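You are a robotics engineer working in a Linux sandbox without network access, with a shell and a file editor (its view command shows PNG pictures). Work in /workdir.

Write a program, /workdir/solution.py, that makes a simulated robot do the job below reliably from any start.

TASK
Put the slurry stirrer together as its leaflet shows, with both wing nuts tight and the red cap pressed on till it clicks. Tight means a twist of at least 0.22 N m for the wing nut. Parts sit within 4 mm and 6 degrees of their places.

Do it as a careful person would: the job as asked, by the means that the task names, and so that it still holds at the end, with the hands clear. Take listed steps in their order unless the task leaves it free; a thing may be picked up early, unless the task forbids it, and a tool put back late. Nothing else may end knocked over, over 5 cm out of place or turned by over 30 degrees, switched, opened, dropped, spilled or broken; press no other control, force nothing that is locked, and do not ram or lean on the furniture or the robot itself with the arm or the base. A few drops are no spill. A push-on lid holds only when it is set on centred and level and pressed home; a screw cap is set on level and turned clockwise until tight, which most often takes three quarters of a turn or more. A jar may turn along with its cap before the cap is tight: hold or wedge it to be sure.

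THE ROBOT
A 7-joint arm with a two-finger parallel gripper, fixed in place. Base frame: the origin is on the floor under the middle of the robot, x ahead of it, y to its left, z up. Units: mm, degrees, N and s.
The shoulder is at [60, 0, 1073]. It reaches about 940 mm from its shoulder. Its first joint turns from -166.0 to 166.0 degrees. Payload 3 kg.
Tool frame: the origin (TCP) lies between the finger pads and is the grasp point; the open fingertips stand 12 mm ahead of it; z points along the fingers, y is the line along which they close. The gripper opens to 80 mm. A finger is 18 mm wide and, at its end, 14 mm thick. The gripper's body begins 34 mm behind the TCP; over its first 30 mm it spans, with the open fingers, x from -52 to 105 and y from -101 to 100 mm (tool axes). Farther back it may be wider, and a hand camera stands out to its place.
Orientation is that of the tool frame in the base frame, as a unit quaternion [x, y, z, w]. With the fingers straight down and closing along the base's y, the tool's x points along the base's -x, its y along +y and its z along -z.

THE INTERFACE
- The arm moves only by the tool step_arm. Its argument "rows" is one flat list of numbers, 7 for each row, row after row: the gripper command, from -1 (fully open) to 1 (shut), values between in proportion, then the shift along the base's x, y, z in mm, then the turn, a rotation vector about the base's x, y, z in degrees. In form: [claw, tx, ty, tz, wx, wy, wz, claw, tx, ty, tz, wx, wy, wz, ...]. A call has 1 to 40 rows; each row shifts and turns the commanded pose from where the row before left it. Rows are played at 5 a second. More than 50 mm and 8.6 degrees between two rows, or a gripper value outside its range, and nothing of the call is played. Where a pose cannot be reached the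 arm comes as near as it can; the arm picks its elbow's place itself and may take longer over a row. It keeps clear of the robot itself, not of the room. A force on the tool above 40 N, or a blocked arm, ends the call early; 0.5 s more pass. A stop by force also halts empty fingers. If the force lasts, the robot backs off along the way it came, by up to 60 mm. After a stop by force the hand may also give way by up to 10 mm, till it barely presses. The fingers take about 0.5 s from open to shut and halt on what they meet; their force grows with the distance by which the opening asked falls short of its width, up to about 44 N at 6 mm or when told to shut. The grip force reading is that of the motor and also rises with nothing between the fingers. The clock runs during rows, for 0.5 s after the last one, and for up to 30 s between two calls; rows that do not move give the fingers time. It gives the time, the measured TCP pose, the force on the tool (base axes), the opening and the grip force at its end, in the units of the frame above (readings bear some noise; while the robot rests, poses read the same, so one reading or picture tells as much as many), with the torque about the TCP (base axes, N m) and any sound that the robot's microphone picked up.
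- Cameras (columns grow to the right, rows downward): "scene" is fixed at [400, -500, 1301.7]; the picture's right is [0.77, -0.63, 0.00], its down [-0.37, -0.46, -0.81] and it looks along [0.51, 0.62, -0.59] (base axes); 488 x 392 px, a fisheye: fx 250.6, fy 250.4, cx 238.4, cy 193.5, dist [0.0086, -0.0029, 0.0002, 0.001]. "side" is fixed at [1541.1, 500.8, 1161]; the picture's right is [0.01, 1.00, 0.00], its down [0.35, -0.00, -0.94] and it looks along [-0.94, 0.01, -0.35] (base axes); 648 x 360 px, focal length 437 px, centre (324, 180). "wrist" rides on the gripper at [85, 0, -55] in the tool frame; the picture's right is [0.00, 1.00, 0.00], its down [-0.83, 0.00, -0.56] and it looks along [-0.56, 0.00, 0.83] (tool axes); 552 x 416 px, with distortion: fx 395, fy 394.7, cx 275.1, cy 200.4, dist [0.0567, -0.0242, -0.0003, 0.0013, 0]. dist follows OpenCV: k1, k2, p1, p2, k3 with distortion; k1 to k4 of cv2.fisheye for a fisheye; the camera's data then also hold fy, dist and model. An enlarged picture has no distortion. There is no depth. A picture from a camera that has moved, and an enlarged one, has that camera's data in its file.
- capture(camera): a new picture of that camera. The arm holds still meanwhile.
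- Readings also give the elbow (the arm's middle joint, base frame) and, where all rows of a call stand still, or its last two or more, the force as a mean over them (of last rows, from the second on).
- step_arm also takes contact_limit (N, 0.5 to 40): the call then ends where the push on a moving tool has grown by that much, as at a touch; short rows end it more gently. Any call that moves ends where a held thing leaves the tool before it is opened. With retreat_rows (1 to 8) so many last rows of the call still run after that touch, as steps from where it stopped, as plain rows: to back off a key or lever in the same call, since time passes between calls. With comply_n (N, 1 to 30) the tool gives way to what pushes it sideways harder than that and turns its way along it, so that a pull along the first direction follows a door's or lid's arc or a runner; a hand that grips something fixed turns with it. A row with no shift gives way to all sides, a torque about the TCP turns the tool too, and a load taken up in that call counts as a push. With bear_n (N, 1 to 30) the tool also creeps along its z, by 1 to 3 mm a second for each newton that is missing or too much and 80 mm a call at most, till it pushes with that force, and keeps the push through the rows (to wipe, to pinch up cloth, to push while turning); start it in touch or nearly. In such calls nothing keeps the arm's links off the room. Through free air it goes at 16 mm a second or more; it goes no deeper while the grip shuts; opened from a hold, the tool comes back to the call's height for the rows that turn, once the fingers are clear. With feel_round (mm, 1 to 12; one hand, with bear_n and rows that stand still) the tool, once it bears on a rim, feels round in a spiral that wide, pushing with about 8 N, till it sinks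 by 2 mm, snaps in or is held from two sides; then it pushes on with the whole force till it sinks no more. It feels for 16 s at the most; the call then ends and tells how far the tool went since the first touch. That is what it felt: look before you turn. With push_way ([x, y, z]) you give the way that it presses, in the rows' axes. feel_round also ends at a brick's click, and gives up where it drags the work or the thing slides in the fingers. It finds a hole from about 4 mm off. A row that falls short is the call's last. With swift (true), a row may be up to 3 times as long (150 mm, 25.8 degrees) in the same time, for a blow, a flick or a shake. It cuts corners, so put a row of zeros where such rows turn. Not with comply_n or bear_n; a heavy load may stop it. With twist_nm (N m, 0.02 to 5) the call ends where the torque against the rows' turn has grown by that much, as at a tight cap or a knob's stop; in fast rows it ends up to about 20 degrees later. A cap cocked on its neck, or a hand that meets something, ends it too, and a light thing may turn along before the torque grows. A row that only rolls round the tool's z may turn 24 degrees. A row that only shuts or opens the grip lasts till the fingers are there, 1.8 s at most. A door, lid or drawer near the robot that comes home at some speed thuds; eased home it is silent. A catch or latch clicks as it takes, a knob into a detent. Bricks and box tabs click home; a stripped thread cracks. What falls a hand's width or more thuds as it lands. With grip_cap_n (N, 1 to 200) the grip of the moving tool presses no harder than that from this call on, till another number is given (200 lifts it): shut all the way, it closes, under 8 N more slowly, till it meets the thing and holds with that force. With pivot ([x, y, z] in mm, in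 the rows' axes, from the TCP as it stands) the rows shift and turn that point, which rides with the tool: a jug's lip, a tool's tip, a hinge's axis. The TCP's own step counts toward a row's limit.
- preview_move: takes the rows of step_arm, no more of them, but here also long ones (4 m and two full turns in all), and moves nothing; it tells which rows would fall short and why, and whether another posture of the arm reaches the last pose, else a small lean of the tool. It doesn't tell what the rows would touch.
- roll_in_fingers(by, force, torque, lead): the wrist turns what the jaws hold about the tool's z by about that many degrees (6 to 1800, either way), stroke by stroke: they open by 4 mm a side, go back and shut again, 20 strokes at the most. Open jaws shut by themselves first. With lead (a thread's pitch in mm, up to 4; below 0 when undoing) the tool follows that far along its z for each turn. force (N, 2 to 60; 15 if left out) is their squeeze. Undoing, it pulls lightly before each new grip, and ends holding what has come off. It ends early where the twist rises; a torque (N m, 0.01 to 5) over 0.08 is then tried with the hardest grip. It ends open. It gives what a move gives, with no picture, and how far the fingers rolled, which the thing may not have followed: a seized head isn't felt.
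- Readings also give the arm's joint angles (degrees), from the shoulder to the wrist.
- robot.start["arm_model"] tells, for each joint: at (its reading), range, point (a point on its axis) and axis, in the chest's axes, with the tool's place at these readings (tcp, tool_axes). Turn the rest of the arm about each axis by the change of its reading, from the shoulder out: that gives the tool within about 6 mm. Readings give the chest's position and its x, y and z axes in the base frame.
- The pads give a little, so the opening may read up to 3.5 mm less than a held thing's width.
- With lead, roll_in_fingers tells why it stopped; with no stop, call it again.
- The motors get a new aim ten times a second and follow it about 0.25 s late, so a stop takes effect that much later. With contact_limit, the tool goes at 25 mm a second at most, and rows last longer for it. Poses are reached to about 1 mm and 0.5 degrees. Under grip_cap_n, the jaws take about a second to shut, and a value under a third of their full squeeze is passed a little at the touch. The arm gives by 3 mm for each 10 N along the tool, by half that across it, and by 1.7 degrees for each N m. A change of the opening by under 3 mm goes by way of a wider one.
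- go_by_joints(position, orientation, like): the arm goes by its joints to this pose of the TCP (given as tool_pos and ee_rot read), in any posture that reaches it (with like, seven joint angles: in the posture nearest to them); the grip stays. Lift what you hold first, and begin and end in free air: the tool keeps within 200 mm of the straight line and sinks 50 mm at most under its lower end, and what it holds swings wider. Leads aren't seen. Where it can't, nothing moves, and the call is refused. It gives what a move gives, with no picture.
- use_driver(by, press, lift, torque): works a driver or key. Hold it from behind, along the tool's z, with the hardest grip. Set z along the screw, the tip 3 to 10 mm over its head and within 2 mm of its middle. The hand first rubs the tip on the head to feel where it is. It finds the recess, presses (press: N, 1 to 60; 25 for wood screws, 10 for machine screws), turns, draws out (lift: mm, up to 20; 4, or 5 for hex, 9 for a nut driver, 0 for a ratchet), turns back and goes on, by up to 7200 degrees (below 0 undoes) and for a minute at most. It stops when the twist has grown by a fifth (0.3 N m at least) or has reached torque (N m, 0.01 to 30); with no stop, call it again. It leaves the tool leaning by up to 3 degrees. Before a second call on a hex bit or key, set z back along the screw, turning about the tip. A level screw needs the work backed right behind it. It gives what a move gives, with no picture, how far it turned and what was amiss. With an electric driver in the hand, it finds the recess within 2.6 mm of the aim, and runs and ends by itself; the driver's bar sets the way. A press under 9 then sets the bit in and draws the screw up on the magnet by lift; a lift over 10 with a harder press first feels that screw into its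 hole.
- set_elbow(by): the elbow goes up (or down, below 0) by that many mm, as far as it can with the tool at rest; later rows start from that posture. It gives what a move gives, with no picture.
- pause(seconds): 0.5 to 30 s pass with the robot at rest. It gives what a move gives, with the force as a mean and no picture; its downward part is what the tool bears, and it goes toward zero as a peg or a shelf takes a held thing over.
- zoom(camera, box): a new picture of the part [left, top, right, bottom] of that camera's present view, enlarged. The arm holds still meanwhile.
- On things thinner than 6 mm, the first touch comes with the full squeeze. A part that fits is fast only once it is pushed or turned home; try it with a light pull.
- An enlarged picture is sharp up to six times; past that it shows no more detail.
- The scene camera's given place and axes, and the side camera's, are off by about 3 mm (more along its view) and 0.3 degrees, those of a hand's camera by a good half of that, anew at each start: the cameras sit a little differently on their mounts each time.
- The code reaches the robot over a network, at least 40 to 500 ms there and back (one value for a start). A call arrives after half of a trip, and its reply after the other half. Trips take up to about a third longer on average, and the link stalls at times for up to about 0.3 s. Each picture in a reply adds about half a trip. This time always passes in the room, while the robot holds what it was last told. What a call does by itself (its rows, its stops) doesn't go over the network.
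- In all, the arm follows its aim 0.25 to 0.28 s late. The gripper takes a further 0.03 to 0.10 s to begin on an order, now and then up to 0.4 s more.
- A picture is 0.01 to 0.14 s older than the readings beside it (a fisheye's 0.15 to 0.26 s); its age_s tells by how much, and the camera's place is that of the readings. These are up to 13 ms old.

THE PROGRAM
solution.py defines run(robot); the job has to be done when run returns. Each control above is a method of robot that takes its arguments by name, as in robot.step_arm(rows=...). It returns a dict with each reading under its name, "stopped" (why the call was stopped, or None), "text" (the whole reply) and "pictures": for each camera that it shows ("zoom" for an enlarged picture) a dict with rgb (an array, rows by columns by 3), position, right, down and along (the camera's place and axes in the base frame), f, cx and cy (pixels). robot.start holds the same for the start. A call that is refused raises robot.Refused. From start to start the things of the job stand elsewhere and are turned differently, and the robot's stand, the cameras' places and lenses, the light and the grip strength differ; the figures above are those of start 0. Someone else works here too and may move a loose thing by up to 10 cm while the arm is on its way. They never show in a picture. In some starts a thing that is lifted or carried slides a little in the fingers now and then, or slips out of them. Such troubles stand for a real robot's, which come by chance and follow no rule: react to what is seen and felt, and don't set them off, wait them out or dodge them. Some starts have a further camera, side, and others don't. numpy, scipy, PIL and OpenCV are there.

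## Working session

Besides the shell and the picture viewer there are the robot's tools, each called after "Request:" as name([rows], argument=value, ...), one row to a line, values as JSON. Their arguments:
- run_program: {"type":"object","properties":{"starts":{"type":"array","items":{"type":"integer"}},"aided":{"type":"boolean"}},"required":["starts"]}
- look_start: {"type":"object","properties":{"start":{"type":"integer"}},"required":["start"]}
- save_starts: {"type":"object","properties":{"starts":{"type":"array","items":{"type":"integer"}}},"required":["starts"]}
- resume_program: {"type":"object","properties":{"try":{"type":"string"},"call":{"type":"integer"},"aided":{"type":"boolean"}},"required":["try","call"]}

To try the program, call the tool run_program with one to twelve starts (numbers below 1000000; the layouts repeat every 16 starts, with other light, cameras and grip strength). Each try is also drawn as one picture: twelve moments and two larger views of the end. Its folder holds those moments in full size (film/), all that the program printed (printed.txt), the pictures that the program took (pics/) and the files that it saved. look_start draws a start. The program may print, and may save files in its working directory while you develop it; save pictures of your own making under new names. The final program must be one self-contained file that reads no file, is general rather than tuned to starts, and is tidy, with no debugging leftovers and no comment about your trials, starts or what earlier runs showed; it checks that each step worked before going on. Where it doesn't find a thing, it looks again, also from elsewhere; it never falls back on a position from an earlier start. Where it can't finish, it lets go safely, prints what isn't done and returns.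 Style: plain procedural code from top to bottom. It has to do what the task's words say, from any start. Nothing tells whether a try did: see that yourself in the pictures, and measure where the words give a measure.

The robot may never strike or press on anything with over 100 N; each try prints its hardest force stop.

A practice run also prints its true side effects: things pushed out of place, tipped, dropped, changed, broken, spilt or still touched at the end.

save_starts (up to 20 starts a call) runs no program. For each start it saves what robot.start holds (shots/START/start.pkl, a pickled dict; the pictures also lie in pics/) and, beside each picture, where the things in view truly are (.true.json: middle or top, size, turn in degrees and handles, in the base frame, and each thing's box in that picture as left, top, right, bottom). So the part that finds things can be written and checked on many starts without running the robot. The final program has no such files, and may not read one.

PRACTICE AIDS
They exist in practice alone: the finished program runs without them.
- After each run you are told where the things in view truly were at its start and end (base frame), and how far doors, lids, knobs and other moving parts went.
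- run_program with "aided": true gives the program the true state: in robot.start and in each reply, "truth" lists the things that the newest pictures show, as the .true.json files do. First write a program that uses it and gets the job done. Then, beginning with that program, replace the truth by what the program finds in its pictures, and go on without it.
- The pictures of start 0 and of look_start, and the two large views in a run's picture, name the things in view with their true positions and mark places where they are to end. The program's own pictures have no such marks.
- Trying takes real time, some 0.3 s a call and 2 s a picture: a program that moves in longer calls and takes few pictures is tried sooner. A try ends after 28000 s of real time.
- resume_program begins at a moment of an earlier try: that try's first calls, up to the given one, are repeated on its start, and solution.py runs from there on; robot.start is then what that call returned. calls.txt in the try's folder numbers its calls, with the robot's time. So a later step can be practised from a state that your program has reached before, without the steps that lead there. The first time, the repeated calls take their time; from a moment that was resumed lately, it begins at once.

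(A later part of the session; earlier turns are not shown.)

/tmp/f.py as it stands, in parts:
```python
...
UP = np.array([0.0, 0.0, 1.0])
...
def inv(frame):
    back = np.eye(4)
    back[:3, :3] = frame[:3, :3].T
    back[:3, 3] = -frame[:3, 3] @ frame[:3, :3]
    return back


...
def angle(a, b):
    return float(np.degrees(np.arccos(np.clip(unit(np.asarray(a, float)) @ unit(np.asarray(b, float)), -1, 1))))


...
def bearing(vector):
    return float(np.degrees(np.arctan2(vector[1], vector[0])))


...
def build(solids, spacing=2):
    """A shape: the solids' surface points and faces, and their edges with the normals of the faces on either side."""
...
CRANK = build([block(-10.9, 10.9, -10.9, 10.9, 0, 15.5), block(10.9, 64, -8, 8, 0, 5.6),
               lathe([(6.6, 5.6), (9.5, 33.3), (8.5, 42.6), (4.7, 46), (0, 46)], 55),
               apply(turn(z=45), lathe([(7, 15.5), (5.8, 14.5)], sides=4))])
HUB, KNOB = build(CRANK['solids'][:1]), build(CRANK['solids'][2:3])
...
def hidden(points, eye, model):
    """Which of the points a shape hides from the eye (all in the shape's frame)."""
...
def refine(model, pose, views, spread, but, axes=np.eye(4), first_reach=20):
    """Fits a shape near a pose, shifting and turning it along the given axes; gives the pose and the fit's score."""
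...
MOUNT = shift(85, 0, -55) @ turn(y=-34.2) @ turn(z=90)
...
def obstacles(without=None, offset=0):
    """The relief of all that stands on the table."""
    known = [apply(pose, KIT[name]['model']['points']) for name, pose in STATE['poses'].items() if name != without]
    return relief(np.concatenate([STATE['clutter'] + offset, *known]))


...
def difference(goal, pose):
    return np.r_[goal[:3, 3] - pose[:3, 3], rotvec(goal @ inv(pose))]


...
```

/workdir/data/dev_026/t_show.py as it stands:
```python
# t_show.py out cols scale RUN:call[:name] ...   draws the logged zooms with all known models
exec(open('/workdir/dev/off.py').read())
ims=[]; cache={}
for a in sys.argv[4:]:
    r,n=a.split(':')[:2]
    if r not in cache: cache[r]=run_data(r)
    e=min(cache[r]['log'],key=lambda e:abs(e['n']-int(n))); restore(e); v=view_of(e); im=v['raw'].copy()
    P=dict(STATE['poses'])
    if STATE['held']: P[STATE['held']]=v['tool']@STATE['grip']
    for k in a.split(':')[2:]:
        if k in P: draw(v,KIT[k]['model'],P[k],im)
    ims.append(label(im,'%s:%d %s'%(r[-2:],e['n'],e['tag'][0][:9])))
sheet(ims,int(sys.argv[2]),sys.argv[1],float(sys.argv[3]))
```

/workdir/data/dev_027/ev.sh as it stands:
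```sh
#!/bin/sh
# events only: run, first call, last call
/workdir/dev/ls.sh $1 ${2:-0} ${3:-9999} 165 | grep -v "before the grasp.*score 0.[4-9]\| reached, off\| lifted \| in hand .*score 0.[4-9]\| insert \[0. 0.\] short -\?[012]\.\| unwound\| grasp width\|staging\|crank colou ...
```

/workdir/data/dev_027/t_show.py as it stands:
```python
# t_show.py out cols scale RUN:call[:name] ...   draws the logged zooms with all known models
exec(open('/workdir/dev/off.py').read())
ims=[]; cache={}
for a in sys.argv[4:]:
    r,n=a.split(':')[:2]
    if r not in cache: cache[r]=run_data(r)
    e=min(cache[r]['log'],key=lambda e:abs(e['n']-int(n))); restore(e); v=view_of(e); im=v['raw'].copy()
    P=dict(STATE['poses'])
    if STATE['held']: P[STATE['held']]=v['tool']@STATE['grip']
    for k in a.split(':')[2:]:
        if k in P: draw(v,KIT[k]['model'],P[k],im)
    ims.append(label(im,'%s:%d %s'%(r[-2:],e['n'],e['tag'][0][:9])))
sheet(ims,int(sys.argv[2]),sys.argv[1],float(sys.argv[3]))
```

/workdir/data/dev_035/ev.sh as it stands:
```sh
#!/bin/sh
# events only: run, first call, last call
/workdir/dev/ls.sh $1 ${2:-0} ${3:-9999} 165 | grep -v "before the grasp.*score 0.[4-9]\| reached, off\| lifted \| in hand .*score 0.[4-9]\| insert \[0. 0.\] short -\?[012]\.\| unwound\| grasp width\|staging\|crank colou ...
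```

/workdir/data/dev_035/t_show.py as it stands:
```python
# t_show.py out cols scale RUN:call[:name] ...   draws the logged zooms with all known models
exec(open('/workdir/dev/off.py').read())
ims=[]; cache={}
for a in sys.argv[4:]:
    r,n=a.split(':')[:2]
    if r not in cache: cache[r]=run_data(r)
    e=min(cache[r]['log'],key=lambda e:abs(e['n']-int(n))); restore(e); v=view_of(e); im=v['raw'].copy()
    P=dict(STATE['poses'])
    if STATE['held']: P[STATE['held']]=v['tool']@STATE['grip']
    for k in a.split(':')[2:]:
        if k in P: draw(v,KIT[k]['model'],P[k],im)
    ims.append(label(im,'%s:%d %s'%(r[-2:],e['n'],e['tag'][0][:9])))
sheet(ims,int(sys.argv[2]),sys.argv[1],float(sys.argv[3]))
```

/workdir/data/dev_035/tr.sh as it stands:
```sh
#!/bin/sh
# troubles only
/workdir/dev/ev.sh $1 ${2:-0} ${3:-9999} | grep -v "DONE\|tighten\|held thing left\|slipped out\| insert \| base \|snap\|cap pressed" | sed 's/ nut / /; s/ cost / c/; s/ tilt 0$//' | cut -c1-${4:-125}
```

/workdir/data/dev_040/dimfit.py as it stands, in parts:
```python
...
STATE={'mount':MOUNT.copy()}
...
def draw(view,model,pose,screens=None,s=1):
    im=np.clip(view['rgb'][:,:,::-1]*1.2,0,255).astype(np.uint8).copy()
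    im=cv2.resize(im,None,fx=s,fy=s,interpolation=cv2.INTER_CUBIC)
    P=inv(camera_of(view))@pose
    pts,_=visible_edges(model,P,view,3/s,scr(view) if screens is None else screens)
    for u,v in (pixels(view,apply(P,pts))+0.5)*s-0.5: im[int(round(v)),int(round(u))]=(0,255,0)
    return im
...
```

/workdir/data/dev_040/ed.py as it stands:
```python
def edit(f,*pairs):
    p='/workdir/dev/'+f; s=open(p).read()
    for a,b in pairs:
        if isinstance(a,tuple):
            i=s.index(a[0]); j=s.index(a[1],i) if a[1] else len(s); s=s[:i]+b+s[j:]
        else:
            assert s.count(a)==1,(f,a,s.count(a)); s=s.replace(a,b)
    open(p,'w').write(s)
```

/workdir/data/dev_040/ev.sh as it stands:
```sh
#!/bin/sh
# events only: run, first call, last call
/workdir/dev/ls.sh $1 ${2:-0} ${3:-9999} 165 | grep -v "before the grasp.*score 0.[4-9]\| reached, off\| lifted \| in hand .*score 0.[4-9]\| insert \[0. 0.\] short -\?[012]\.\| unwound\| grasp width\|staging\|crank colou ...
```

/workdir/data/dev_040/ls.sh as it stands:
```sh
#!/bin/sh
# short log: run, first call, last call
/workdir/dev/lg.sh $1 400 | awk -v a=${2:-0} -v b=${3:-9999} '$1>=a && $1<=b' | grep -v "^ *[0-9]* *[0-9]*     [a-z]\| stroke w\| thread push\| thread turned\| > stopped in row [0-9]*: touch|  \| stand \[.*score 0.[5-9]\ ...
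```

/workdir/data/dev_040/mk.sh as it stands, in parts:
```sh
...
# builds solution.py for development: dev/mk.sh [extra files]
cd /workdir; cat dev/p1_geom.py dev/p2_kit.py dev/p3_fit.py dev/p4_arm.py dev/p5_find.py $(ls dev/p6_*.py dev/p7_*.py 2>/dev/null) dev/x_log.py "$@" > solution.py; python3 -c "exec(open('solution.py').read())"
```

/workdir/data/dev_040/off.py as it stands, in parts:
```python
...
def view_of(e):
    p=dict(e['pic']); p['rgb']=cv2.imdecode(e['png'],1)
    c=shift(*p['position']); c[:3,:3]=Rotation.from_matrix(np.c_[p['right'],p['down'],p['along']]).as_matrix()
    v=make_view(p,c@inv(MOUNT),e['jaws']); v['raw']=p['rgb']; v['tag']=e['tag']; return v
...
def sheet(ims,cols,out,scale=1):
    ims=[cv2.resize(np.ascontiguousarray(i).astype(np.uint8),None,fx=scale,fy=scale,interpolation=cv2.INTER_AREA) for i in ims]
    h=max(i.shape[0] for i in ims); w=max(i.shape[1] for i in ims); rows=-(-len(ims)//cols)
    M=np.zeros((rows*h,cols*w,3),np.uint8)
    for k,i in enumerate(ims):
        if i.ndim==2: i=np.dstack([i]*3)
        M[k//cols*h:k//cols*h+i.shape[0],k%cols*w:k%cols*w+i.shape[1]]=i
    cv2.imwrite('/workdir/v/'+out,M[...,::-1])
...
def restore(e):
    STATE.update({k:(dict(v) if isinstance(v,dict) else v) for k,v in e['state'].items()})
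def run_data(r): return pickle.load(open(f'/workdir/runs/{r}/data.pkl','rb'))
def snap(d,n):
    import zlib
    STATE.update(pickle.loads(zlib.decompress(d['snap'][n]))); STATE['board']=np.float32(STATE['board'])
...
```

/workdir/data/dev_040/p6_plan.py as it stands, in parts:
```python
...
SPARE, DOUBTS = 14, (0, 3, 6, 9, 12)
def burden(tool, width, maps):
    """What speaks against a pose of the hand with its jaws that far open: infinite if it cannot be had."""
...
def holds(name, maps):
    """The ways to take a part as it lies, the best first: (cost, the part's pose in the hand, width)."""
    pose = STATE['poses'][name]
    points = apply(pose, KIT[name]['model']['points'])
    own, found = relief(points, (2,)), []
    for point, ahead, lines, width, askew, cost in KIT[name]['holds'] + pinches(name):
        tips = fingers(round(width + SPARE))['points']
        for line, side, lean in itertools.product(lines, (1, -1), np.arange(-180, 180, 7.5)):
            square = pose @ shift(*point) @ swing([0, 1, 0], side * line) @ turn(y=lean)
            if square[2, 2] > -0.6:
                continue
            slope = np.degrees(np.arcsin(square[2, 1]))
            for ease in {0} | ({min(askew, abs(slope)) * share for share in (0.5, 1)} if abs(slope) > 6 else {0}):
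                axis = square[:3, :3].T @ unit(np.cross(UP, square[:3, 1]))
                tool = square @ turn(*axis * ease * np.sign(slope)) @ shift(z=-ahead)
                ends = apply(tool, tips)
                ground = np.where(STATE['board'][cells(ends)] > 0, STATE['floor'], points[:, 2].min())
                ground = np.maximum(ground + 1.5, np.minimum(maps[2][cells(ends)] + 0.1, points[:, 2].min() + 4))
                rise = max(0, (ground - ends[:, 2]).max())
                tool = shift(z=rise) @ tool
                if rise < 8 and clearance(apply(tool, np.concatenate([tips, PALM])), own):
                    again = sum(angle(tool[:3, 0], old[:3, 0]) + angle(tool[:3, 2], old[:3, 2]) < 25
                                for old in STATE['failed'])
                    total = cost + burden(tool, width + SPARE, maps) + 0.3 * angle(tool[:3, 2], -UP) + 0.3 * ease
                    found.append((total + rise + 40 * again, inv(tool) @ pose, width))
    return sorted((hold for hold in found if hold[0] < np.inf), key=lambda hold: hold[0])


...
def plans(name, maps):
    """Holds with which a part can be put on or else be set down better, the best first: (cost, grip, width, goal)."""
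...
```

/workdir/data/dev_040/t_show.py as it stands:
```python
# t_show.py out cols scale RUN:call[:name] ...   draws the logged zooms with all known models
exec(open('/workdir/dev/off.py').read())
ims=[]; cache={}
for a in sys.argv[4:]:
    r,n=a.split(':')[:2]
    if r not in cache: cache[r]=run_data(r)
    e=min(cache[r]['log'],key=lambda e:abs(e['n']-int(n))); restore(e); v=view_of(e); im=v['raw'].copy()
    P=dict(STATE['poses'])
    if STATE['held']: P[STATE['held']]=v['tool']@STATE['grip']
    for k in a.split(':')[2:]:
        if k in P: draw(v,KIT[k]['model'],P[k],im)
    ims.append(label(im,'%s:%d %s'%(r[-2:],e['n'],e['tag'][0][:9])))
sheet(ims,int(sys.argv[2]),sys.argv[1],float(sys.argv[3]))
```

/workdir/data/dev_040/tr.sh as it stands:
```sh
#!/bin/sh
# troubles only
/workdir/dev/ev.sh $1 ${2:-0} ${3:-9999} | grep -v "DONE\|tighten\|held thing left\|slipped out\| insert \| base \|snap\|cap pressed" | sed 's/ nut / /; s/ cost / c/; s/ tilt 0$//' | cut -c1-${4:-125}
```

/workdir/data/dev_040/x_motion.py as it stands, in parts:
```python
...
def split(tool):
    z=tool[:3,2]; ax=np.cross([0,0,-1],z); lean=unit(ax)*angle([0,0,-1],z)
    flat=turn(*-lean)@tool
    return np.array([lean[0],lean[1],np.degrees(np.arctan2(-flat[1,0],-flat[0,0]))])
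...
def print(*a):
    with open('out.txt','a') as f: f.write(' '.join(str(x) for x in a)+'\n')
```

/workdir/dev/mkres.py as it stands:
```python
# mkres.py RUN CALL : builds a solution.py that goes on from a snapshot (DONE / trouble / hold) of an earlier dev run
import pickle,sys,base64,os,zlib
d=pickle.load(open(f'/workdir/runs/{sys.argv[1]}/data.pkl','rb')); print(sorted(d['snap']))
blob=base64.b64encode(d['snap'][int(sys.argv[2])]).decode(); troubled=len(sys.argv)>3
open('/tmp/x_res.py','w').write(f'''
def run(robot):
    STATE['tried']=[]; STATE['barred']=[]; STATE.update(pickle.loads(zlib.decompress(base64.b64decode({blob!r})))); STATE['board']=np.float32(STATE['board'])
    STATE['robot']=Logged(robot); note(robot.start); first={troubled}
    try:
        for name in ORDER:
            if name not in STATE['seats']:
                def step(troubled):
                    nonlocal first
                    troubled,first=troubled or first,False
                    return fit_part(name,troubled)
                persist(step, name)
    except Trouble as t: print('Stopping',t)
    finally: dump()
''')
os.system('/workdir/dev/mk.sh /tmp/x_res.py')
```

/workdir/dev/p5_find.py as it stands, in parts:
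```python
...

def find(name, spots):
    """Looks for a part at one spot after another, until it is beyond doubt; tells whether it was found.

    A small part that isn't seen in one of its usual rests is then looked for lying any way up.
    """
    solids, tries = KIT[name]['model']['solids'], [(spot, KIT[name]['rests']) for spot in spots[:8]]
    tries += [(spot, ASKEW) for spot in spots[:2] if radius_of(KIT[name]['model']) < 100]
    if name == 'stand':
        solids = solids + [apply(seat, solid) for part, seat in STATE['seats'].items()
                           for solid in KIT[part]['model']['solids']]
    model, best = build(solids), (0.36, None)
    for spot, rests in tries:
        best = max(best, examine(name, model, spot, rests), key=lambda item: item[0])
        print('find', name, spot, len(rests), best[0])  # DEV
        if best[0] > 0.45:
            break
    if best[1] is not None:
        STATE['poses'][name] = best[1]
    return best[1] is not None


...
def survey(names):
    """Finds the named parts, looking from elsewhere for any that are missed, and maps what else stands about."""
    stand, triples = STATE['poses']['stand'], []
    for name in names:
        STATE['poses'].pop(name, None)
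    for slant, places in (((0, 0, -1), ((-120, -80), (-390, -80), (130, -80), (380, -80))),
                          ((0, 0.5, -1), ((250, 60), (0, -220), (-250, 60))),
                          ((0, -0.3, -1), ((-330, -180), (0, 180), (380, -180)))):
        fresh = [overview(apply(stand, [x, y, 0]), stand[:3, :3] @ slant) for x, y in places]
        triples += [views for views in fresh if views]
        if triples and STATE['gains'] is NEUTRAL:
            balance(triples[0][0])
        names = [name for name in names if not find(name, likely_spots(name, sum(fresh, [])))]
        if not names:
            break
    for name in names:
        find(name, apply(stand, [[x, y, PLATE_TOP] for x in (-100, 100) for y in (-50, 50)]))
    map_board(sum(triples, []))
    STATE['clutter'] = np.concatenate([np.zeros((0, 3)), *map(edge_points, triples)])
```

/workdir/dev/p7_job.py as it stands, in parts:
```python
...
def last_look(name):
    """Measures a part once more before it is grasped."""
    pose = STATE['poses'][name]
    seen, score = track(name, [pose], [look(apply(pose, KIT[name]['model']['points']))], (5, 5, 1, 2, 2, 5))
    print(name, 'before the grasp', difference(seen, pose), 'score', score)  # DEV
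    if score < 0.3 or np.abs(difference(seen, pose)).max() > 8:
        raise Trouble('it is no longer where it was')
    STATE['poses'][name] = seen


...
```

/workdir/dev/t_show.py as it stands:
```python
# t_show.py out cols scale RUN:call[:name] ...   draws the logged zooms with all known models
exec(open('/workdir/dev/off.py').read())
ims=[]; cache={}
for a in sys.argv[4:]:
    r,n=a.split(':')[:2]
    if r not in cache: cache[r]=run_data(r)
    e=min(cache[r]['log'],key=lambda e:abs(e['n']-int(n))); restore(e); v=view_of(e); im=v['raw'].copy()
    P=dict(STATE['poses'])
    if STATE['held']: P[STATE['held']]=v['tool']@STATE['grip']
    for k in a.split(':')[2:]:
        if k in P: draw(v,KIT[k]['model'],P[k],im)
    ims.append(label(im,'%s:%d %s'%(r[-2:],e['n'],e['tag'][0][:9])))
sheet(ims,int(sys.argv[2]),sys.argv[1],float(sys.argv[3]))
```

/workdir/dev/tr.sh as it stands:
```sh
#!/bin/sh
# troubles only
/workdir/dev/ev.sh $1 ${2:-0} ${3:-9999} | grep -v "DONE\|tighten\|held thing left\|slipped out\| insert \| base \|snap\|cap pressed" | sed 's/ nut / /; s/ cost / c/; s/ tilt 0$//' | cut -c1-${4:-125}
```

View /workdir/v/a.png

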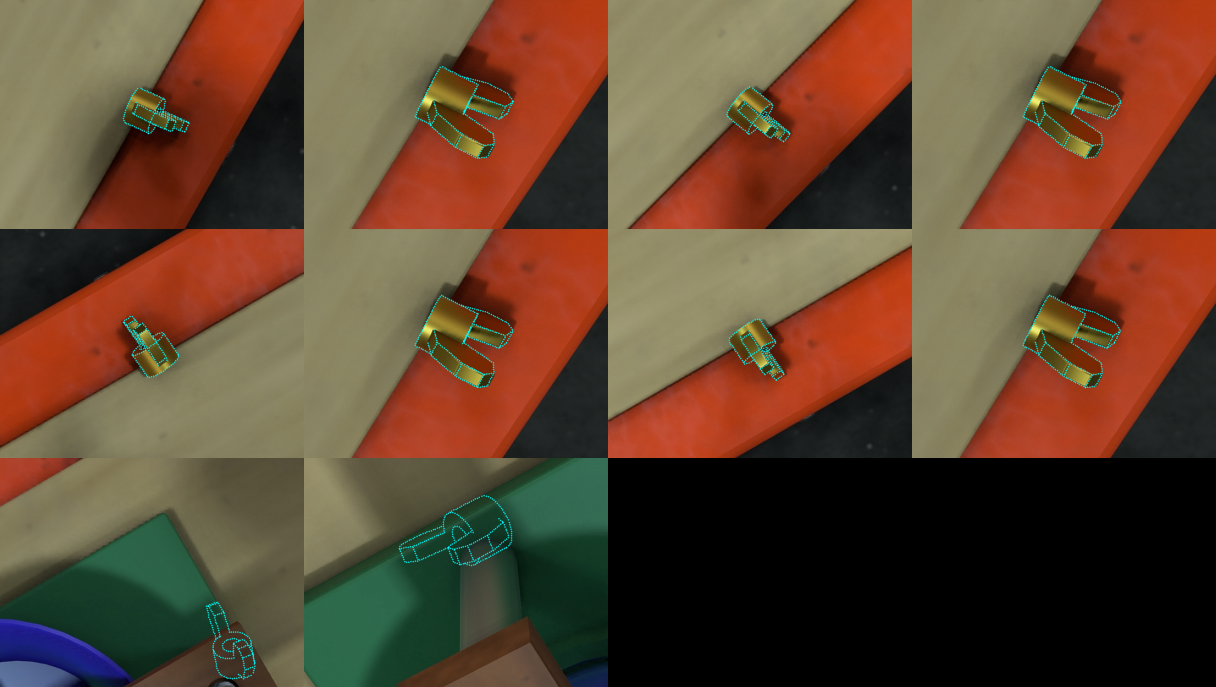

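```bash
cd /workdir && cat > /tmp/e.py <<'EOF'
exec(open('dev/ed.py').read())
edit('p5_find.py',
("def find(name, spots):","def find(name, spots, least=0.36):"),
("build(solids), (0.36, None)","build(solids), (least, None)"),
("for y in (-50, 50)]))","for y in (-50, 50)]), 0.45)"),
)
EOF
python3 /tmp/e.py; python3 dev/mkres.py 046_start223 305 t; for s in 220; do dev/ev.sh 046_start$s 150 200 | grep -v ease | cut -c1-150; dev/ls.sh 046_start$s 480 560 150 | grep -v ease | head -30; done
```

```text
[86, 117, 118, 147, 148, 161, 199, 245, 246, 256, 294, 305, 414, 530, 654, 770, 886, 1004, 1116, 1238, 1354]
 150 256 bar hold 38 [36 0 14] cost 30.62 pick [7 -0 138] place [5 5 135] at [0 0 97] tilt 0
 155 273 bar before the grasp [4.65 -5.35 -5.94 -0.86 -1.55 -0.65] score 0.34
 158 280 The bar: the fingers did not close on it.
 198 346 bar hold 38 [1 -1 18] cost 33.41 pick [4 -14 134] place [-5 -5 135] at [0 0 97] tilt 0
 493 855 tighten [0.18 0.13 0.16 0.1 0.16 0.22 0.25 0.24 0.46 0.44] 16.90 [-1.0, -5.0, -0.2]
 502 866 second nut inspected at [102.28 -0.23 110.48] tilt 0.51 yaw 106.01 score 0.61
 502 866 DONE second nut
 503 866 crank hold 21.80 [2. -0. 16.] cost 39.66 doubt 0 pick [10. -11. 36.] place [10. 11. 135.] at [-0. -0. 114.] tilt 0
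 508 882 crank before the grasp [0.56 0.16 0.64 -0.7 -0.86 0.59] score 0.52
 510 887 crank reached, off by [-0.03 -0.14 0.86 -0.12 -0.13 -0.05] [-0.6, 0.4, -0.6]
 511 888 crank grasp width 21.70 of 21.80 force 11.80 [0.1, -0.4, -0.1]
 513 892 crank lifted 21.40 24.60 to [221. -91. 63.]
 514 892 crank in hand [0.69 -4.27 -4.89 1.16 -0.77 3.8] score 0.50
 517 900 crank in hand [-0.45 3.73 -1.56 -0.91 -0.88 -3.77] score 0.47
 517 900 The crank: it has shifted in the fingers.
 518 904 crank to be set down; planned True
 522 921 crank set down; up [-0.1 0.1 0.99] lowest 3.44
 560 978 crank hold 21.80 [0. 0. 15.] cost 20.62 doubt 0 pick [-0. -0. 119.] place [-0. 0. 135.] at [-0. -0. 114.] tilt 0
```

Request:
resume_program(try="046_start223", call=305, aided=true)

```text
start 223: the program ran to its end; ended at 1280 s after 427 calls; force stops 0; side effects: none; picture: runs/047_start223/film.png
truly, at the start (base frame, mm): small stirrer bowl middle [325.0, 796.0, 795.0], turned -32.0 degrees; stirrer paddle middle [637.0, 501.0, 820.0], turned 42.0 degrees; bridge bar middle [376.0, 441.0, 766.0], turned -62.0 degrees; crank middle [438.0, 524.0, 782.0], turned -43.0 degrees; wing nut middle [111.0, 653.0, 763.0], turned 90.0 degrees; wing nut middle [247.0, 530.0, 765.0], turned -115.0 degrees; shaft cap middle [614.0, 353.0, 768.0], turned -134.0 degrees; plywood work board middle [448.0, 582.0, 754.0], turned -45.0 degrees; stirrer stand middle [483.0, 617.0, 819.0], turned -45.0 degrees
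truly, at the end (base frame, mm): small stirrer bowl middle [482.0, 618.0, 807.0], turned -21.0 degrees; stirrer paddle middle [481.0, 617.0, 836.0], turned -42.0 degrees; bridge bar middle [482.0, 618.0, 863.0], turned -45.0 degrees; crank middle [501.0, 598.0, 895.0], turned -43.0 degrees; wing nut middle [555.0, 545.0, 883.0], turned 168.0 degrees; wing nut middle [411.0, 689.0, 883.0], turned 21.0 degrees; shaft cap middle [481.0, 617.0, 898.0], turned 2.0 degrees; stirrer stand middle [483.0, 617.0, 819.0], turned -45.0 degrees; plywood work board middle [448.0, 582.0, 754.0], turned -45.0 degrees
```

```bash
cd /workdir && dev/tr.sh 047_start223 0 2000 150 | head -40
```

```text
 50 607 first hold 18 [6 -0 11] c101.21 pick [13 -14 51] place [-22 -38 150] at [-155 -150 3] tilt 16
 62 645 first to be set down; planned True
 65 655 first set down; up [0.41 0 0.91] lowest -0.36
 73 665 first hold 42 [-0 -0 21] c19.98 pick [0 0 60] place [-0 -0 195] at [-102 -0 118]
 123 748 first hold 18 [-3 -0 2] c218.65 doubt 6 pick [21 -9 67] place [-27 -46 150] at [-92 -155 26] tilt 104
 134 789 first to be set down; planned True
 137 798 first set down; up [-0.97 0 -0.24] lowest -0.47
 145 808 first hold 42 [-0 -0 21] c19.89 pick [0 0 60] place [-0 -0 195] at [-102 -0 118]
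 170 860 thread pull -10.30
 253 988 second hold 18 [-1 0 23] c43.95 pick [7 0 90] place [-0 7 180] at [102 -0 118]
 264 1014 second in hand [-1.17 0.37 1.47 2.45 -1.6 -15.36] score 0.30
 362 1171 crank hold 19 [56 -1 36] c79.12 pick [22 -5 78] place [22 -6 75] at [-0 -1 114]
 393 1222 cap hold 22 [-0 -0 16] c16.75 pick [-0 1 -31] place [-0 0 120] at [0 -1 132]
```

```bash
cd /workdir; grep -A3 "before the grasp.*score 0.\(3\|4[0-2]\)" runs/0[34]*/out.txt runs/02[6-9]*/out.txt | grep "before the grasp\|The \|grasp width" | sed 's/runs.//; s/.out.txt.//; s/  */ /g' | cut -c1-130; python3 dev/t_show.py a.png 3 0.7 046_start220:155:bar 046_start220:508:crank 046_start220:514:crank 046_start220:517:crank 047_start223:264:"second nut" 047_start223:267:"second nut"
```

```text
032_start94 152 284 bowl before the grasp [ 0.4 0.24 1.43 -0.35 -0.17 0.3 ] score 0.40
032_start94 156 291 bowl grasp width 7.40 of 7.60 force 15.10 [-1.2, -0.1, 0.2]
032_start94 612 1067 crank before the grasp [ 0.74 -0.65 0.29 -0.05 0.13 0.79] score 0.40
032_start94 615 1073 crank grasp width 18.00 of 19 force 12.00 [0.0, 0.2, -0.3]
041_start210 89 158 bowl before the grasp [ 0.47 -0.12 1.01 0.34 0.61 -0.5 ] score 0.42
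041_start210 95 168 bowl grasp width 7.70 of 7.60 force 16.00 [-0.2, 0.9, 1.0]
046_start220 155 273 bar before the grasp [ 4.65 -5.35 -5.94 -0.86 -1.55 -0.65] score 0.34
046_start220 158 280 bar grasp width 0.00 of 38 force 5.00 [-0.1, 0.8, 5.2]
046_start220 158 280 The bar: the fingers did not close on it.
046_start224 480 842 cap before the grasp [ 0.22 0.36 0.88 -1.16 0. -1.54] score 0.41
046_start224 483 848 cap grasp width 22.00 of 22 force 12.80 [0.2, -0.1, -0.9]
047_start223 367 1186 crank before the grasp [-0.5 1.54 -0.29 -0.23 0.34 0.61] score 0.42
047_start223 370 1192 crank grasp width 17.90 of 19 force 13.30 [0.5, -0.3, -0.1]
026_start33 204 387 bar before the grasp [19.16 23.2 9.42 -2.87 -0.07 -0.88] score 0.37
026_start33 204 387 The bar: it is no longer where it was.
029_start45 99 211 bowl before the grasp [ 0.19 0.01 1.86 0.31 0.32 -0.04] score 0.40
029_start45 102 218 bowl grasp width 7.50 of 7.60 force 22.80 [-0.4, 0.1, 0.0]
```

View /workdir/v/a.png

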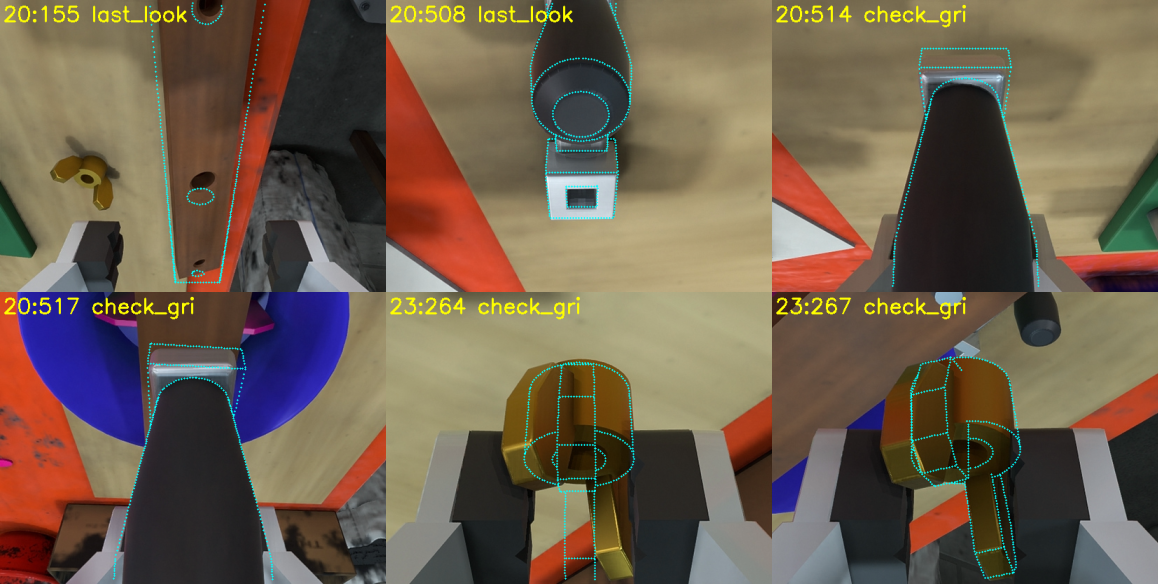

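```bash
cd /workdir && cat > /tmp/t3.py <<'EOF'
exec(open('/workdir/dev/off.py').read())
import glob,re
for f in sorted(glob.glob('/workdir/runs/0[2-4]*/data.pkl')):
    r=f.split('/')[-2]
    if r<'026': continue
    L={int(l.split()[0]):l for l in open(f[:-8]+'out.txt') if 'crank in hand' in l}
    if not L: continue
    d=run_data(r); out=[]
    for e in d['log']:
        if e['n'] in L and e['tag'][0]=='check_grip':
            g=e['state']['grip']; v=np.array(re.search(r'\[(.*)\]',L[e['n']])[1].split(),float)
            out.append('(%s %.0f %.1fmm %.0fdeg %s)'%('knob' if np.linalg.norm(g[:2,3])>35 else 'hub',bearing(g[:3,0]),np.linalg.norm(v[:3]),np.linalg.norm(v[3:]),L[e['n']].split()[-1]))
    print(r[:3],r[9:],' '.join(out[:5]))
EOF
python3 /tmp/t3.py
```

```text
026 32 (hub -0 1.4mm 1deg 0.37)
026 37 (hub 0 0.4mm 1deg 0.37) (hub 0 0.5mm 0deg 0.46)
026 42 (hub 0 0.5mm 0deg 0.43) (hub -0 0.0mm 0deg 0.48)
027 36 (hub 0 0.4mm 0deg 0.44) (hub -0 0.3mm 0deg 0.47)
027 38 (hub -0 2.3mm 2deg 0.35) (hub 0 0.8mm 0deg 0.41) (knob 90 43.8mm 3deg 0.20) (knob -90 1.1mm 1deg 0.55) (hub -0 0.7mm 1deg 0.42)
027 40 (hub -0 0.8mm 2deg 0.42) (hub -0 0.3mm 0deg 0.48)
029 44 (hub -0 1.7mm 2deg 0.42) (hub 1 1.9mm 2deg 0.40)
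029 45 (hub -0 0.8mm 1deg 0.37) (hub 0 0.2mm 0deg 0.41)
029 47 (knob -62 1.3mm 1deg 0.49) (knob -61 0.1mm 0deg 0.51)
029 49 (hub -0 0.8mm 0deg 0.41) (hub 0 0.2mm 0deg 0.46)
029 56 (hub -0 0.6mm 1deg 0.36) (hub -0 0.2mm 0deg 0.44)
031 64 (knob 89 0.4mm 3deg 0.54) (hub 0 0.5mm 1deg 0.37) (hub 0 1.0mm 4deg 0.55) (hub -0 0.4mm 0deg 0.43) (hub -0 0.1mm 0deg 0.45)
031 66 (hub -0 0.3mm 1deg 0.38) (hub -0 0.2mm 0deg 0.48)
031 68 (hub -0 0.7mm 0deg 0.38) (hub 1 4.5mm 4deg 0.61) (hub -0 6.1mm 5deg 0.57) (hub -0 7.1mm 3deg 0.60) (hub -0 5.5mm 5deg 0.59)
031 70 (hub 0 1.2mm 0deg 0.42) (hub 0 0.2mm 0deg 0.44)
031 71 (hub 180 2.2mm 3deg 0.54) (hub -180 0.0mm 0deg 0.52)
032 80 (hub 0 35.8mm 1deg 0.58) (hub 0 0.8mm 1deg 0.42) (hub 0 0.5mm 1deg 0.40) (hub -0 0.8mm 1deg 0.45)
032 81 (hub 0 0.4mm 0deg 0.39) (hub 0 0.4mm 0deg 0.44)
032 83 (knob 15 3.0mm 2deg 0.36) (knob 14 2.1mm 2deg 0.39)
032 85 (hub 0 0.5mm 1deg 0.40) (hub -0 0.6mm 0deg 0.42)
032 90 (hub 0 1.1mm 1deg 0.33) (hub -0 0.1mm 0deg 0.43)
032 94 (knob -75 0.3mm 1deg 0.36) (knob -75 0.4mm 0deg 0.41) (knob -76 3.0mm 3deg 0.43)
034 90 (hub 0 1.0mm 1deg 0.38) (hub -0 0.1mm 0deg 0.43)
035 108 (hub -0 5.6mm 4deg 0.52) (hub 0 0.3mm 1deg 0.35) (hub 0 0.3mm 0deg 0.43)
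037 100 (hub 0 0.4mm 0deg 0.39) (hub -0 0.2mm 0deg 0.45)
039 103 (hub 180 2.4mm 3deg 0.54) (hub -180 0.3mm 0deg 0.59)
041 205 (hub -0 1.1mm 1deg 0.34) (hub 1 0.9mm 2deg 0.48)
041 210 (hub 179 2.1mm 3deg 0.50) (hub -180 0.1mm 2deg 0.52)
046 205 (hub 0 1.0mm 1deg 0.40) (hub -1 0.1mm 1deg 0.44)
046 209 (hub -0 0.4mm 0deg 0.41) (hub -0 0.3mm 0deg 0.46)
046 212 (hub 0 0.8mm 1deg 0.41) (hub -0 0.4mm 0deg 0.46)
046 213 (hub 0 1.1mm 1deg 0.41) (hub 0 0.2mm 0deg 0.46)
046 214 (hub 0 1.3mm 1deg 0.43) (hub -0 0.4mm 1deg 0.46)
046 215 (hub 180 0.7mm 4deg 0.49) (hub 179 1.2mm 3deg 0.53) (hub 180 0.3mm 0deg 0.51)
046 216 (hub -0 0.8mm 1deg 0.37) (hub -1 0.2mm 0deg 0.43)
046 219 (knob 15 3.9mm 3deg 0.35) (knob 12 3.8mm 4deg 0.36) (knob 9 0.9mm 1deg 0.36) (hub 0 0.8mm 0deg 0.42) (hub 0 0.2mm 0deg 0.48)
046 220 (hub 0 6.5mm 4deg 0.50) (hub 4 4.1mm 4deg 0.47) (hub -0 0.8mm 1deg 0.42) (hub -1 0.1mm 1deg 0.45)
046 222 (knob 30 2.1mm 2deg 0.42) (knob 27 0.9mm 1deg 0.39)
046 224 (hub 0 0.6mm 1deg 0.39) (hub -0 0.2mm 1deg 0.46)
047 223 (knob -62 1.0mm 3deg 0.47) (knob -61 0.6mm 0deg 0.53)
```

```bash
cd /workdir && cat dev/dimfit.py | head -40; cat > /tmp/t4.py <<'EOF'
exec(open('/workdir/dev/off.py').read())
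ims=[]
for r in ('046_start212','046_start213','046_start220','031_start68','046_start215','046_start219'):
    d=run_data(r)
    e=[e for e in d['log'] if e['tag'][0]=='check_grip' and e['state']['held']=='crank'][0]
    restore(e); v=view_of(e); P=v['tool']@STATE['grip']
    p,s=refine(CRANK,P,[v],(3,2,3,3,8,5),['crank'],v['tool']); print(r,difference(inv(v['tool'])@p,STATE['grip']),s)
    v['raw']=np.uint8(255*(v['raw']/255)**0.6)
    ims.append(draw(v,CRANK,p))
sheet(ims,3,'a.png',0.85)
EOF
python3 /tmp/t4.py
```

```text
import sys; sys.path.insert(0,'/workdir/dev')
import pickle
from tools import load, mont
exec(open('/workdir/dev/p1_geom.py').read()); exec(open('/workdir/dev/p3_fit.py').read())
MOUNT=shift(85,0,-55)@turn(y=-34.2)@turn(z=90)
STATE={'mount':MOUNT.copy()}
def V(k,jaws=80):
    T=np.eye(4); T[:3,:3]=Rotation.from_matrix(np.c_[k['right'],k['down'],k['along']]).as_matrix(); T[:3,3]=k['position']
    return make_view(k,T@inv(MOUNT),jaws)
def fingers(w):
    s=[block(-9.5,9.5,w/2,w/2+15,-6.5,12.5), apply(turn(z=90)@turn(x=90),prism([(w/2+7,-6),(w/2+12,-34),(w/2+27,-34),(w/2+27,-22),(w/2+16,-6)],-11,11))]
    return build(s+[apply(turn(z=180),x) for x in s])
def scr(view): return [(fingers(view['jaws']),inv(STATE['mount']))]
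def draw(view,model,pose,screens=None,s=1):
    im=np.clip(view['rgb'][:,:,::-1]*1.2,0,255).astype(np.uint8).copy()
    im=cv2.resize(im,None,fx=s,fy=s,interpolation=cv2.INTER_CUBIC)
    P=inv(camera_of(view))@pose
    pts,_=visible_edges(model,P,view,3/s,scr(view) if screens is None else screens)
    for u,v in (pixels(view,apply(P,pts))+0.5)*s-0.5: im[int(round(v)),int(round(u))]=(0,255,0)
    return im
def dimfit(maker,dims,groups,cal=False,reaches=(14,10,8,6,5,4,3,3,2,2,2),dsig=1.0,psig=(5,5,3,0.01,0.01,5)):
    """groups: list of [pose, views]; edges are matched by index so the dims can vary."""
    names=list(dims); d=np.array([dims[n] for n in names],float); d0=d.copy(); nd=len(d); m=np.zeros(6); M0=STATE['mount'].copy()
    G=len(groups); x=np.zeros((G,6))
    for it,reach in enumerate(reaches):
        model=build(maker(**dict(zip(names,d))))
        alts=[build(maker(**dict(zip(names,d+1e-3*e))))['edges'] for e in np.eye(nd)]
        STATE['mount']=M0@nudge(m)
        J=[];r=[];w=[]
        for g,(P0,views) in enumerate(groups):
            for v in views:
                f=lambda xx,mm: inv(v['tool']@M0@nudge(mm))@P0@nudge(xx)
                P=f(x[g],m); pts,nr=visible_edges(model,P,v,4,scr(v))
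                if len(pts)<5: continue
                E=model['edges']; ab=E[:,1]-E[:,0]
                t=np.clip(((pts[:,None]-E[None,:,0])*ab).sum(-1)/(ab*ab).sum(-1),0,1)
                dist=np.linalg.norm(E[None,:,0]+t[...,None]*ab-pts[:,None],axis=-1); k=dist.argmin(1); t=t[np.arange(len(k)),k][:,None]
                uv=pixels(v,apply(P,pts)); mi,we=nearest_edges(v,uv,nr,reach)
                j=np.zeros((len(pts),nd+6+6*G)); D=lambda PP,q: ((pixels(v,apply(PP,q))-uv)*nr).sum(1)*1e3
                for i,A in enumerate(alts):
046_start212 [-0.7  -0.    0.47  0.17 -0.   -0.46] 0.4204724049611691
046_start213 [-0.17 -0.97 -0.55  0.28 -0.31  0.28] 0.40650239111402636
046_start220 [-2.51 -1.78 -4.46  0.91 -4.72  0.91] 0.35126542182202203
031_start68 [-0.45  0.45 -0.32 -0.11 -0.17 -0.44] 0.37908154708406433
046_start215 [ 0.   -0.44 -0.98  0.74  0.02  0.27] 0.4002865309876706
046_start219 [-0.8   3.38 -1.93 -0.22 -0.8  -3.08] 0.3459862885076916
```

View /workdir/v/a.png

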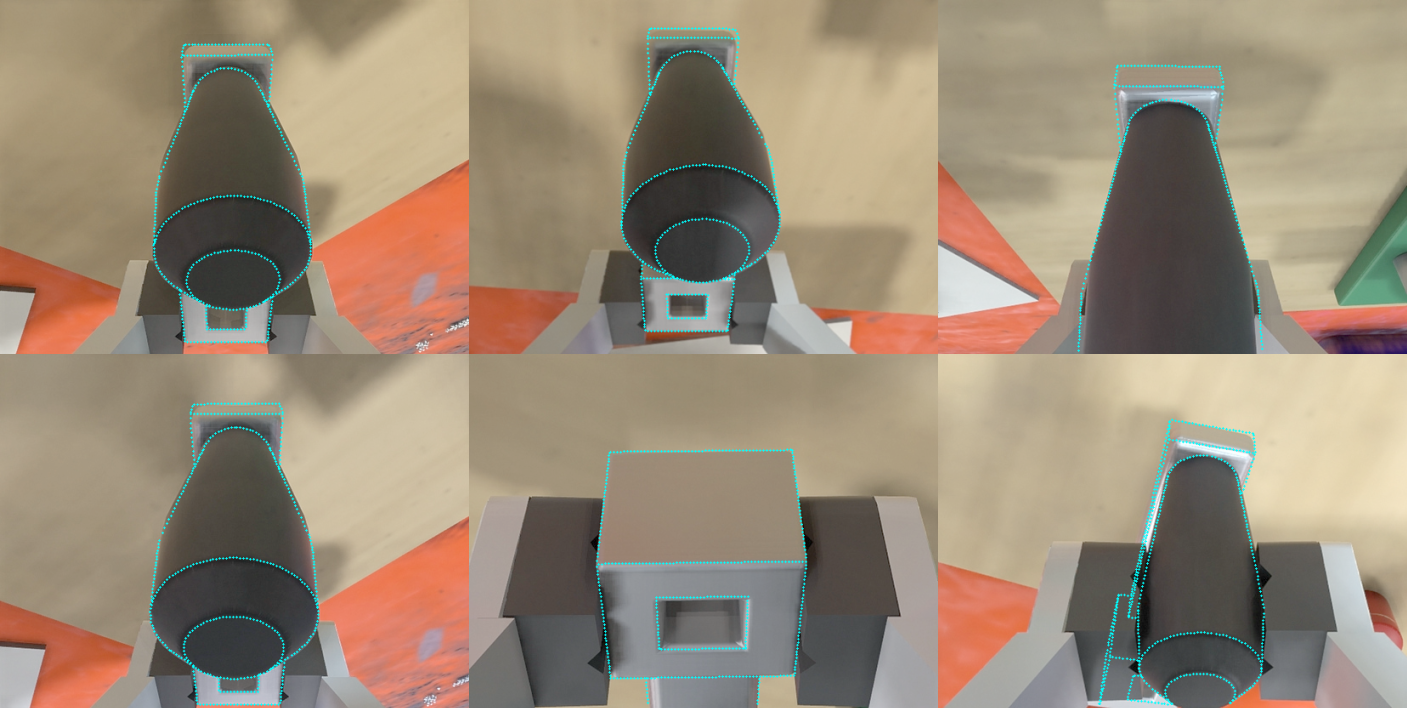

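```bash
cd /workdir && cat > /tmp/e.py <<'EOF'
exec(open('dev/ed.py').read())
edit('p6_plan.py',
("""                    total = cost + burden(tool, width + SPARE, maps) + 0.3 * angle(tool[:3, 2], -UP) + 0.3 * ease
                    found.append((total + rise + 40 * again, inv(tool) @ pose, width))""",
"""                    blind = name == 'crank' and hidden(15.5 * UP[None], (inv(pose) @ tool @ MOUNT)[:3, 3], KNOB)[0]
                    total = cost + burden(tool, width + SPARE, maps) + 0.3 * angle(tool[:3, 2], -UP) + 0.3 * ease
                    found.append((total + rise + 40 * again + 15 * blind, inv(tool) @ pose, width))"""))
edit('p7_job.py',
("""    if score < 0.3 or np.abs(difference(seen, pose)).max() > 8:""","""    moved = np.abs(difference(seen, pose)).max()
    if moved > 8 or score < 0.3 + 0.02 * max(moved - 2, 0):"""))
EOF
python3 /tmp/e.py; cat > /tmp/t5.py <<'EOF'
exec(open('/workdir/dev/off.py').read())
for r in ('046_start212','046_start220','046_start219','046_start222','046_start215','031_start68'):
    d=run_data(r); n=[int(l.split()[0]) for l in open(f'/workdir/runs/{r}/out.txt') if 'crank hold' in l][0]
    snap(d,n); STATE['taken']=STATE['poses']['crank']
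    print(r,[(round(c),w,inv(g)[:3,3].round().tolist(),round(bearing(g[:3,0])),round(angle(g[:3,2],-UP))) for c,g,w,_ in plans('crank',obstacles('crank'))[:3]])
EOF
python3 /tmp/t5.py; grep -h "held thing left" -B1 runs/046*/out.txt runs/041*/out.txt | sed 's/  */ /g' | cut -c1-100
```

```text
046_start212 [(23, 21.8, [-0.0, 0.0, 14.0], 0, 0), (30, 21.8, [0.0, -0.0, 14.0], 180, 0), (32, 21.8, [-1.0, 0.0, 14.0], 0, 8)]
046_start220 [(48, 19, [55.0, -0.0, 36.0], -30, 0), (48, 19, [55.0, -0.0, 36.0], -15, 0), (50, 19, [55.0, -0.0, 36.0], -45, 0)]
046_start219 [(51, 19, [55.0, -0.0, 36.0], 15, 0), (52, 19, [55.0, -0.0, 36.0], 30, 0), (52, 19, [55.0, -0.0, 36.0], -165, 0)]
046_start222 [(62, 19, [55.0, -0.0, 36.0], 30, 0), (67, 19, [55.0, 0.0, 36.0], 30, 7), (68, 19, [55.0, 1.0, 36.0], -75, 15)]
046_start215 [(26, 21.8, [0.0, -0.0, 14.0], 180, 0), (31, 21.8, [1.0, 0.0, 15.0], 180, 8), (31, 21.8, [-1.0, 0.0, 15.0], 180, 8)]
031_start68 [(23, 21.8, [-0.0, 0.0, 14.0], 0, 0), (30, 21.8, [-0.0, -0.0, 14.0], 180, 0), (32, 21.8, [-1.0, 0.0, 14.0], 0, 8)]
 259 455 first nut grasp width 40.60 of 42 force 13.70 [-1.5, -0.4, 0.2]
 261 459 > stopped in row 7: the held thing left the tool; the commanded pose is now the measured on
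--
 160 282 bar in hand [ 6.26 0.41 29.04 -0.62 0.5 0.97] score 0.53
 161 284 > stopped in row 1: the held thing left the tool; the commanded pose is now the measured on
--
 254 438 first nut grasp width 41.60 of 42 force 14.80 [-0.2, 0.6, 0.2]
 256 441 > stopped in row 7: the held thing left the tool; the commanded pose is now the measured on
--
 303 526 first nut grasp width 40.60 of 42 force 13.60 [0.2, -0.4, -0.8]
 305 529 > stopped in row 4: the held thing left the tool; the commanded pose is now the measured on
--
 98 170 bowl in hand [-0.08 0.24 -2.09 0.21 -1.6 0.24] score 0.45
 99 174 > stopped in row 7: the held thing left the tool; the commanded pose is now the measured one
--
 148 267 bowl in hand [-0.57 -1.03 0.76 0.29 -0.08 -0.38] score 0.52
 149 272 > stopped in row 14: the held thing left the tool; the commanded pose is now the measured o
--
 299 540 first nut grasp width 41.50 of 42 force 13.40 [-0.2, -0.2, -1.1]
 301 544 > stopped in row 5: the held thing left the tool; the commanded pose is now the measured on
--
 466 822 second nut grasp width 17.70 of 18 force 12.60 [0.1, -0.2, -0.3]
 468 825 > stopped in row 6: the held thing left the tool; the commanded pose is now the measured on
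```

```bash
cd /workdir && ls dev && wc -l dev/p*.py && grep -n "15" dev/p6*.py dev/p7_job.py | head -40
```

```text
c1.py
c2.py
d1.py
d2.py
d3.py
dimfit.py
e1.py
e10.py
e11.py
e2.py
e3.py
e4.py
e5.py
e6.py
e7.py
e8.py
e9.py
ease.sh
ed.py
ev.sh
lg.sh
lib0.py
ls.sh
mk.sh
mkexp.py
mkfinal.py
mkres.py
mount8.pkl
off.py
old_experiment.py
p1_geom.py
p2_kit.py
p3_fit.py
p4_arm.py
p5_find.py
p6_plan.py
p7_job.py
t_bar.py
t_board.py
t_cal.py
t_cl.py
t_col.py
t_err.py
t_exam.py
t_hand.py
t_hold.py
t_hold2.py
t_knob.py
t_list.py
t_marks.py
t_mask.py
t_plan.py
t_prof.py
t_rank.py
t_search.py
t_show.py
t_stereo.py
t_sweep.py
t_sweep2.py
tools.py
tr.sh
x_drop.py
x_log.py
x_motion.py
x_run.py
  132 dev/p1_geom.py
   77 dev/p2_kit.py
  140 dev/p3_fit.py
  258 dev/p4_arm.py
  307 dev/p5_find.py
  207 dev/p6_plan.py
  472 dev/p7_job.py
 1593 total
dev/p6_plan.py:52:                    blind = name == 'crank' and hidden(15.5 * UP[None], (inv(pose) @ tool @ MOUNT)[:3, 3], KNOB)[0]
dev/p6_plan.py:54:                    found.append((total + rise + 40 * again + 15 * blind, inv(tool) @ pose, width))
dev/p6_plan.py:97:    for _ in range(150):
dev/p6_plan.py:155:    return sorted(options, key=lambda option: option[0])[:15]
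dev/p6_plan.py:172:        while options and (options[0][0] < 150 + 12 * doubt or doubt == DOUBTS[-1]):
dev/p7_job.py:192:        view = look(apply(base, model['points'] if name in ORDER[:3] else [tip, np.subtract(tip, 25 * UP)]), 15)
dev/p7_job.py:339:PLACES = {'bowl': (0, 0, 11.8), 'paddle': (0, 0, 15.5), 'bar': (0, 0, POST_TOP), 'first nut': (-POST_X, 0, BAR_TOP),
dev/p7_job.py:360:            near.append(look(apply(pose, KIT[name]['model']['points']), 15))
```

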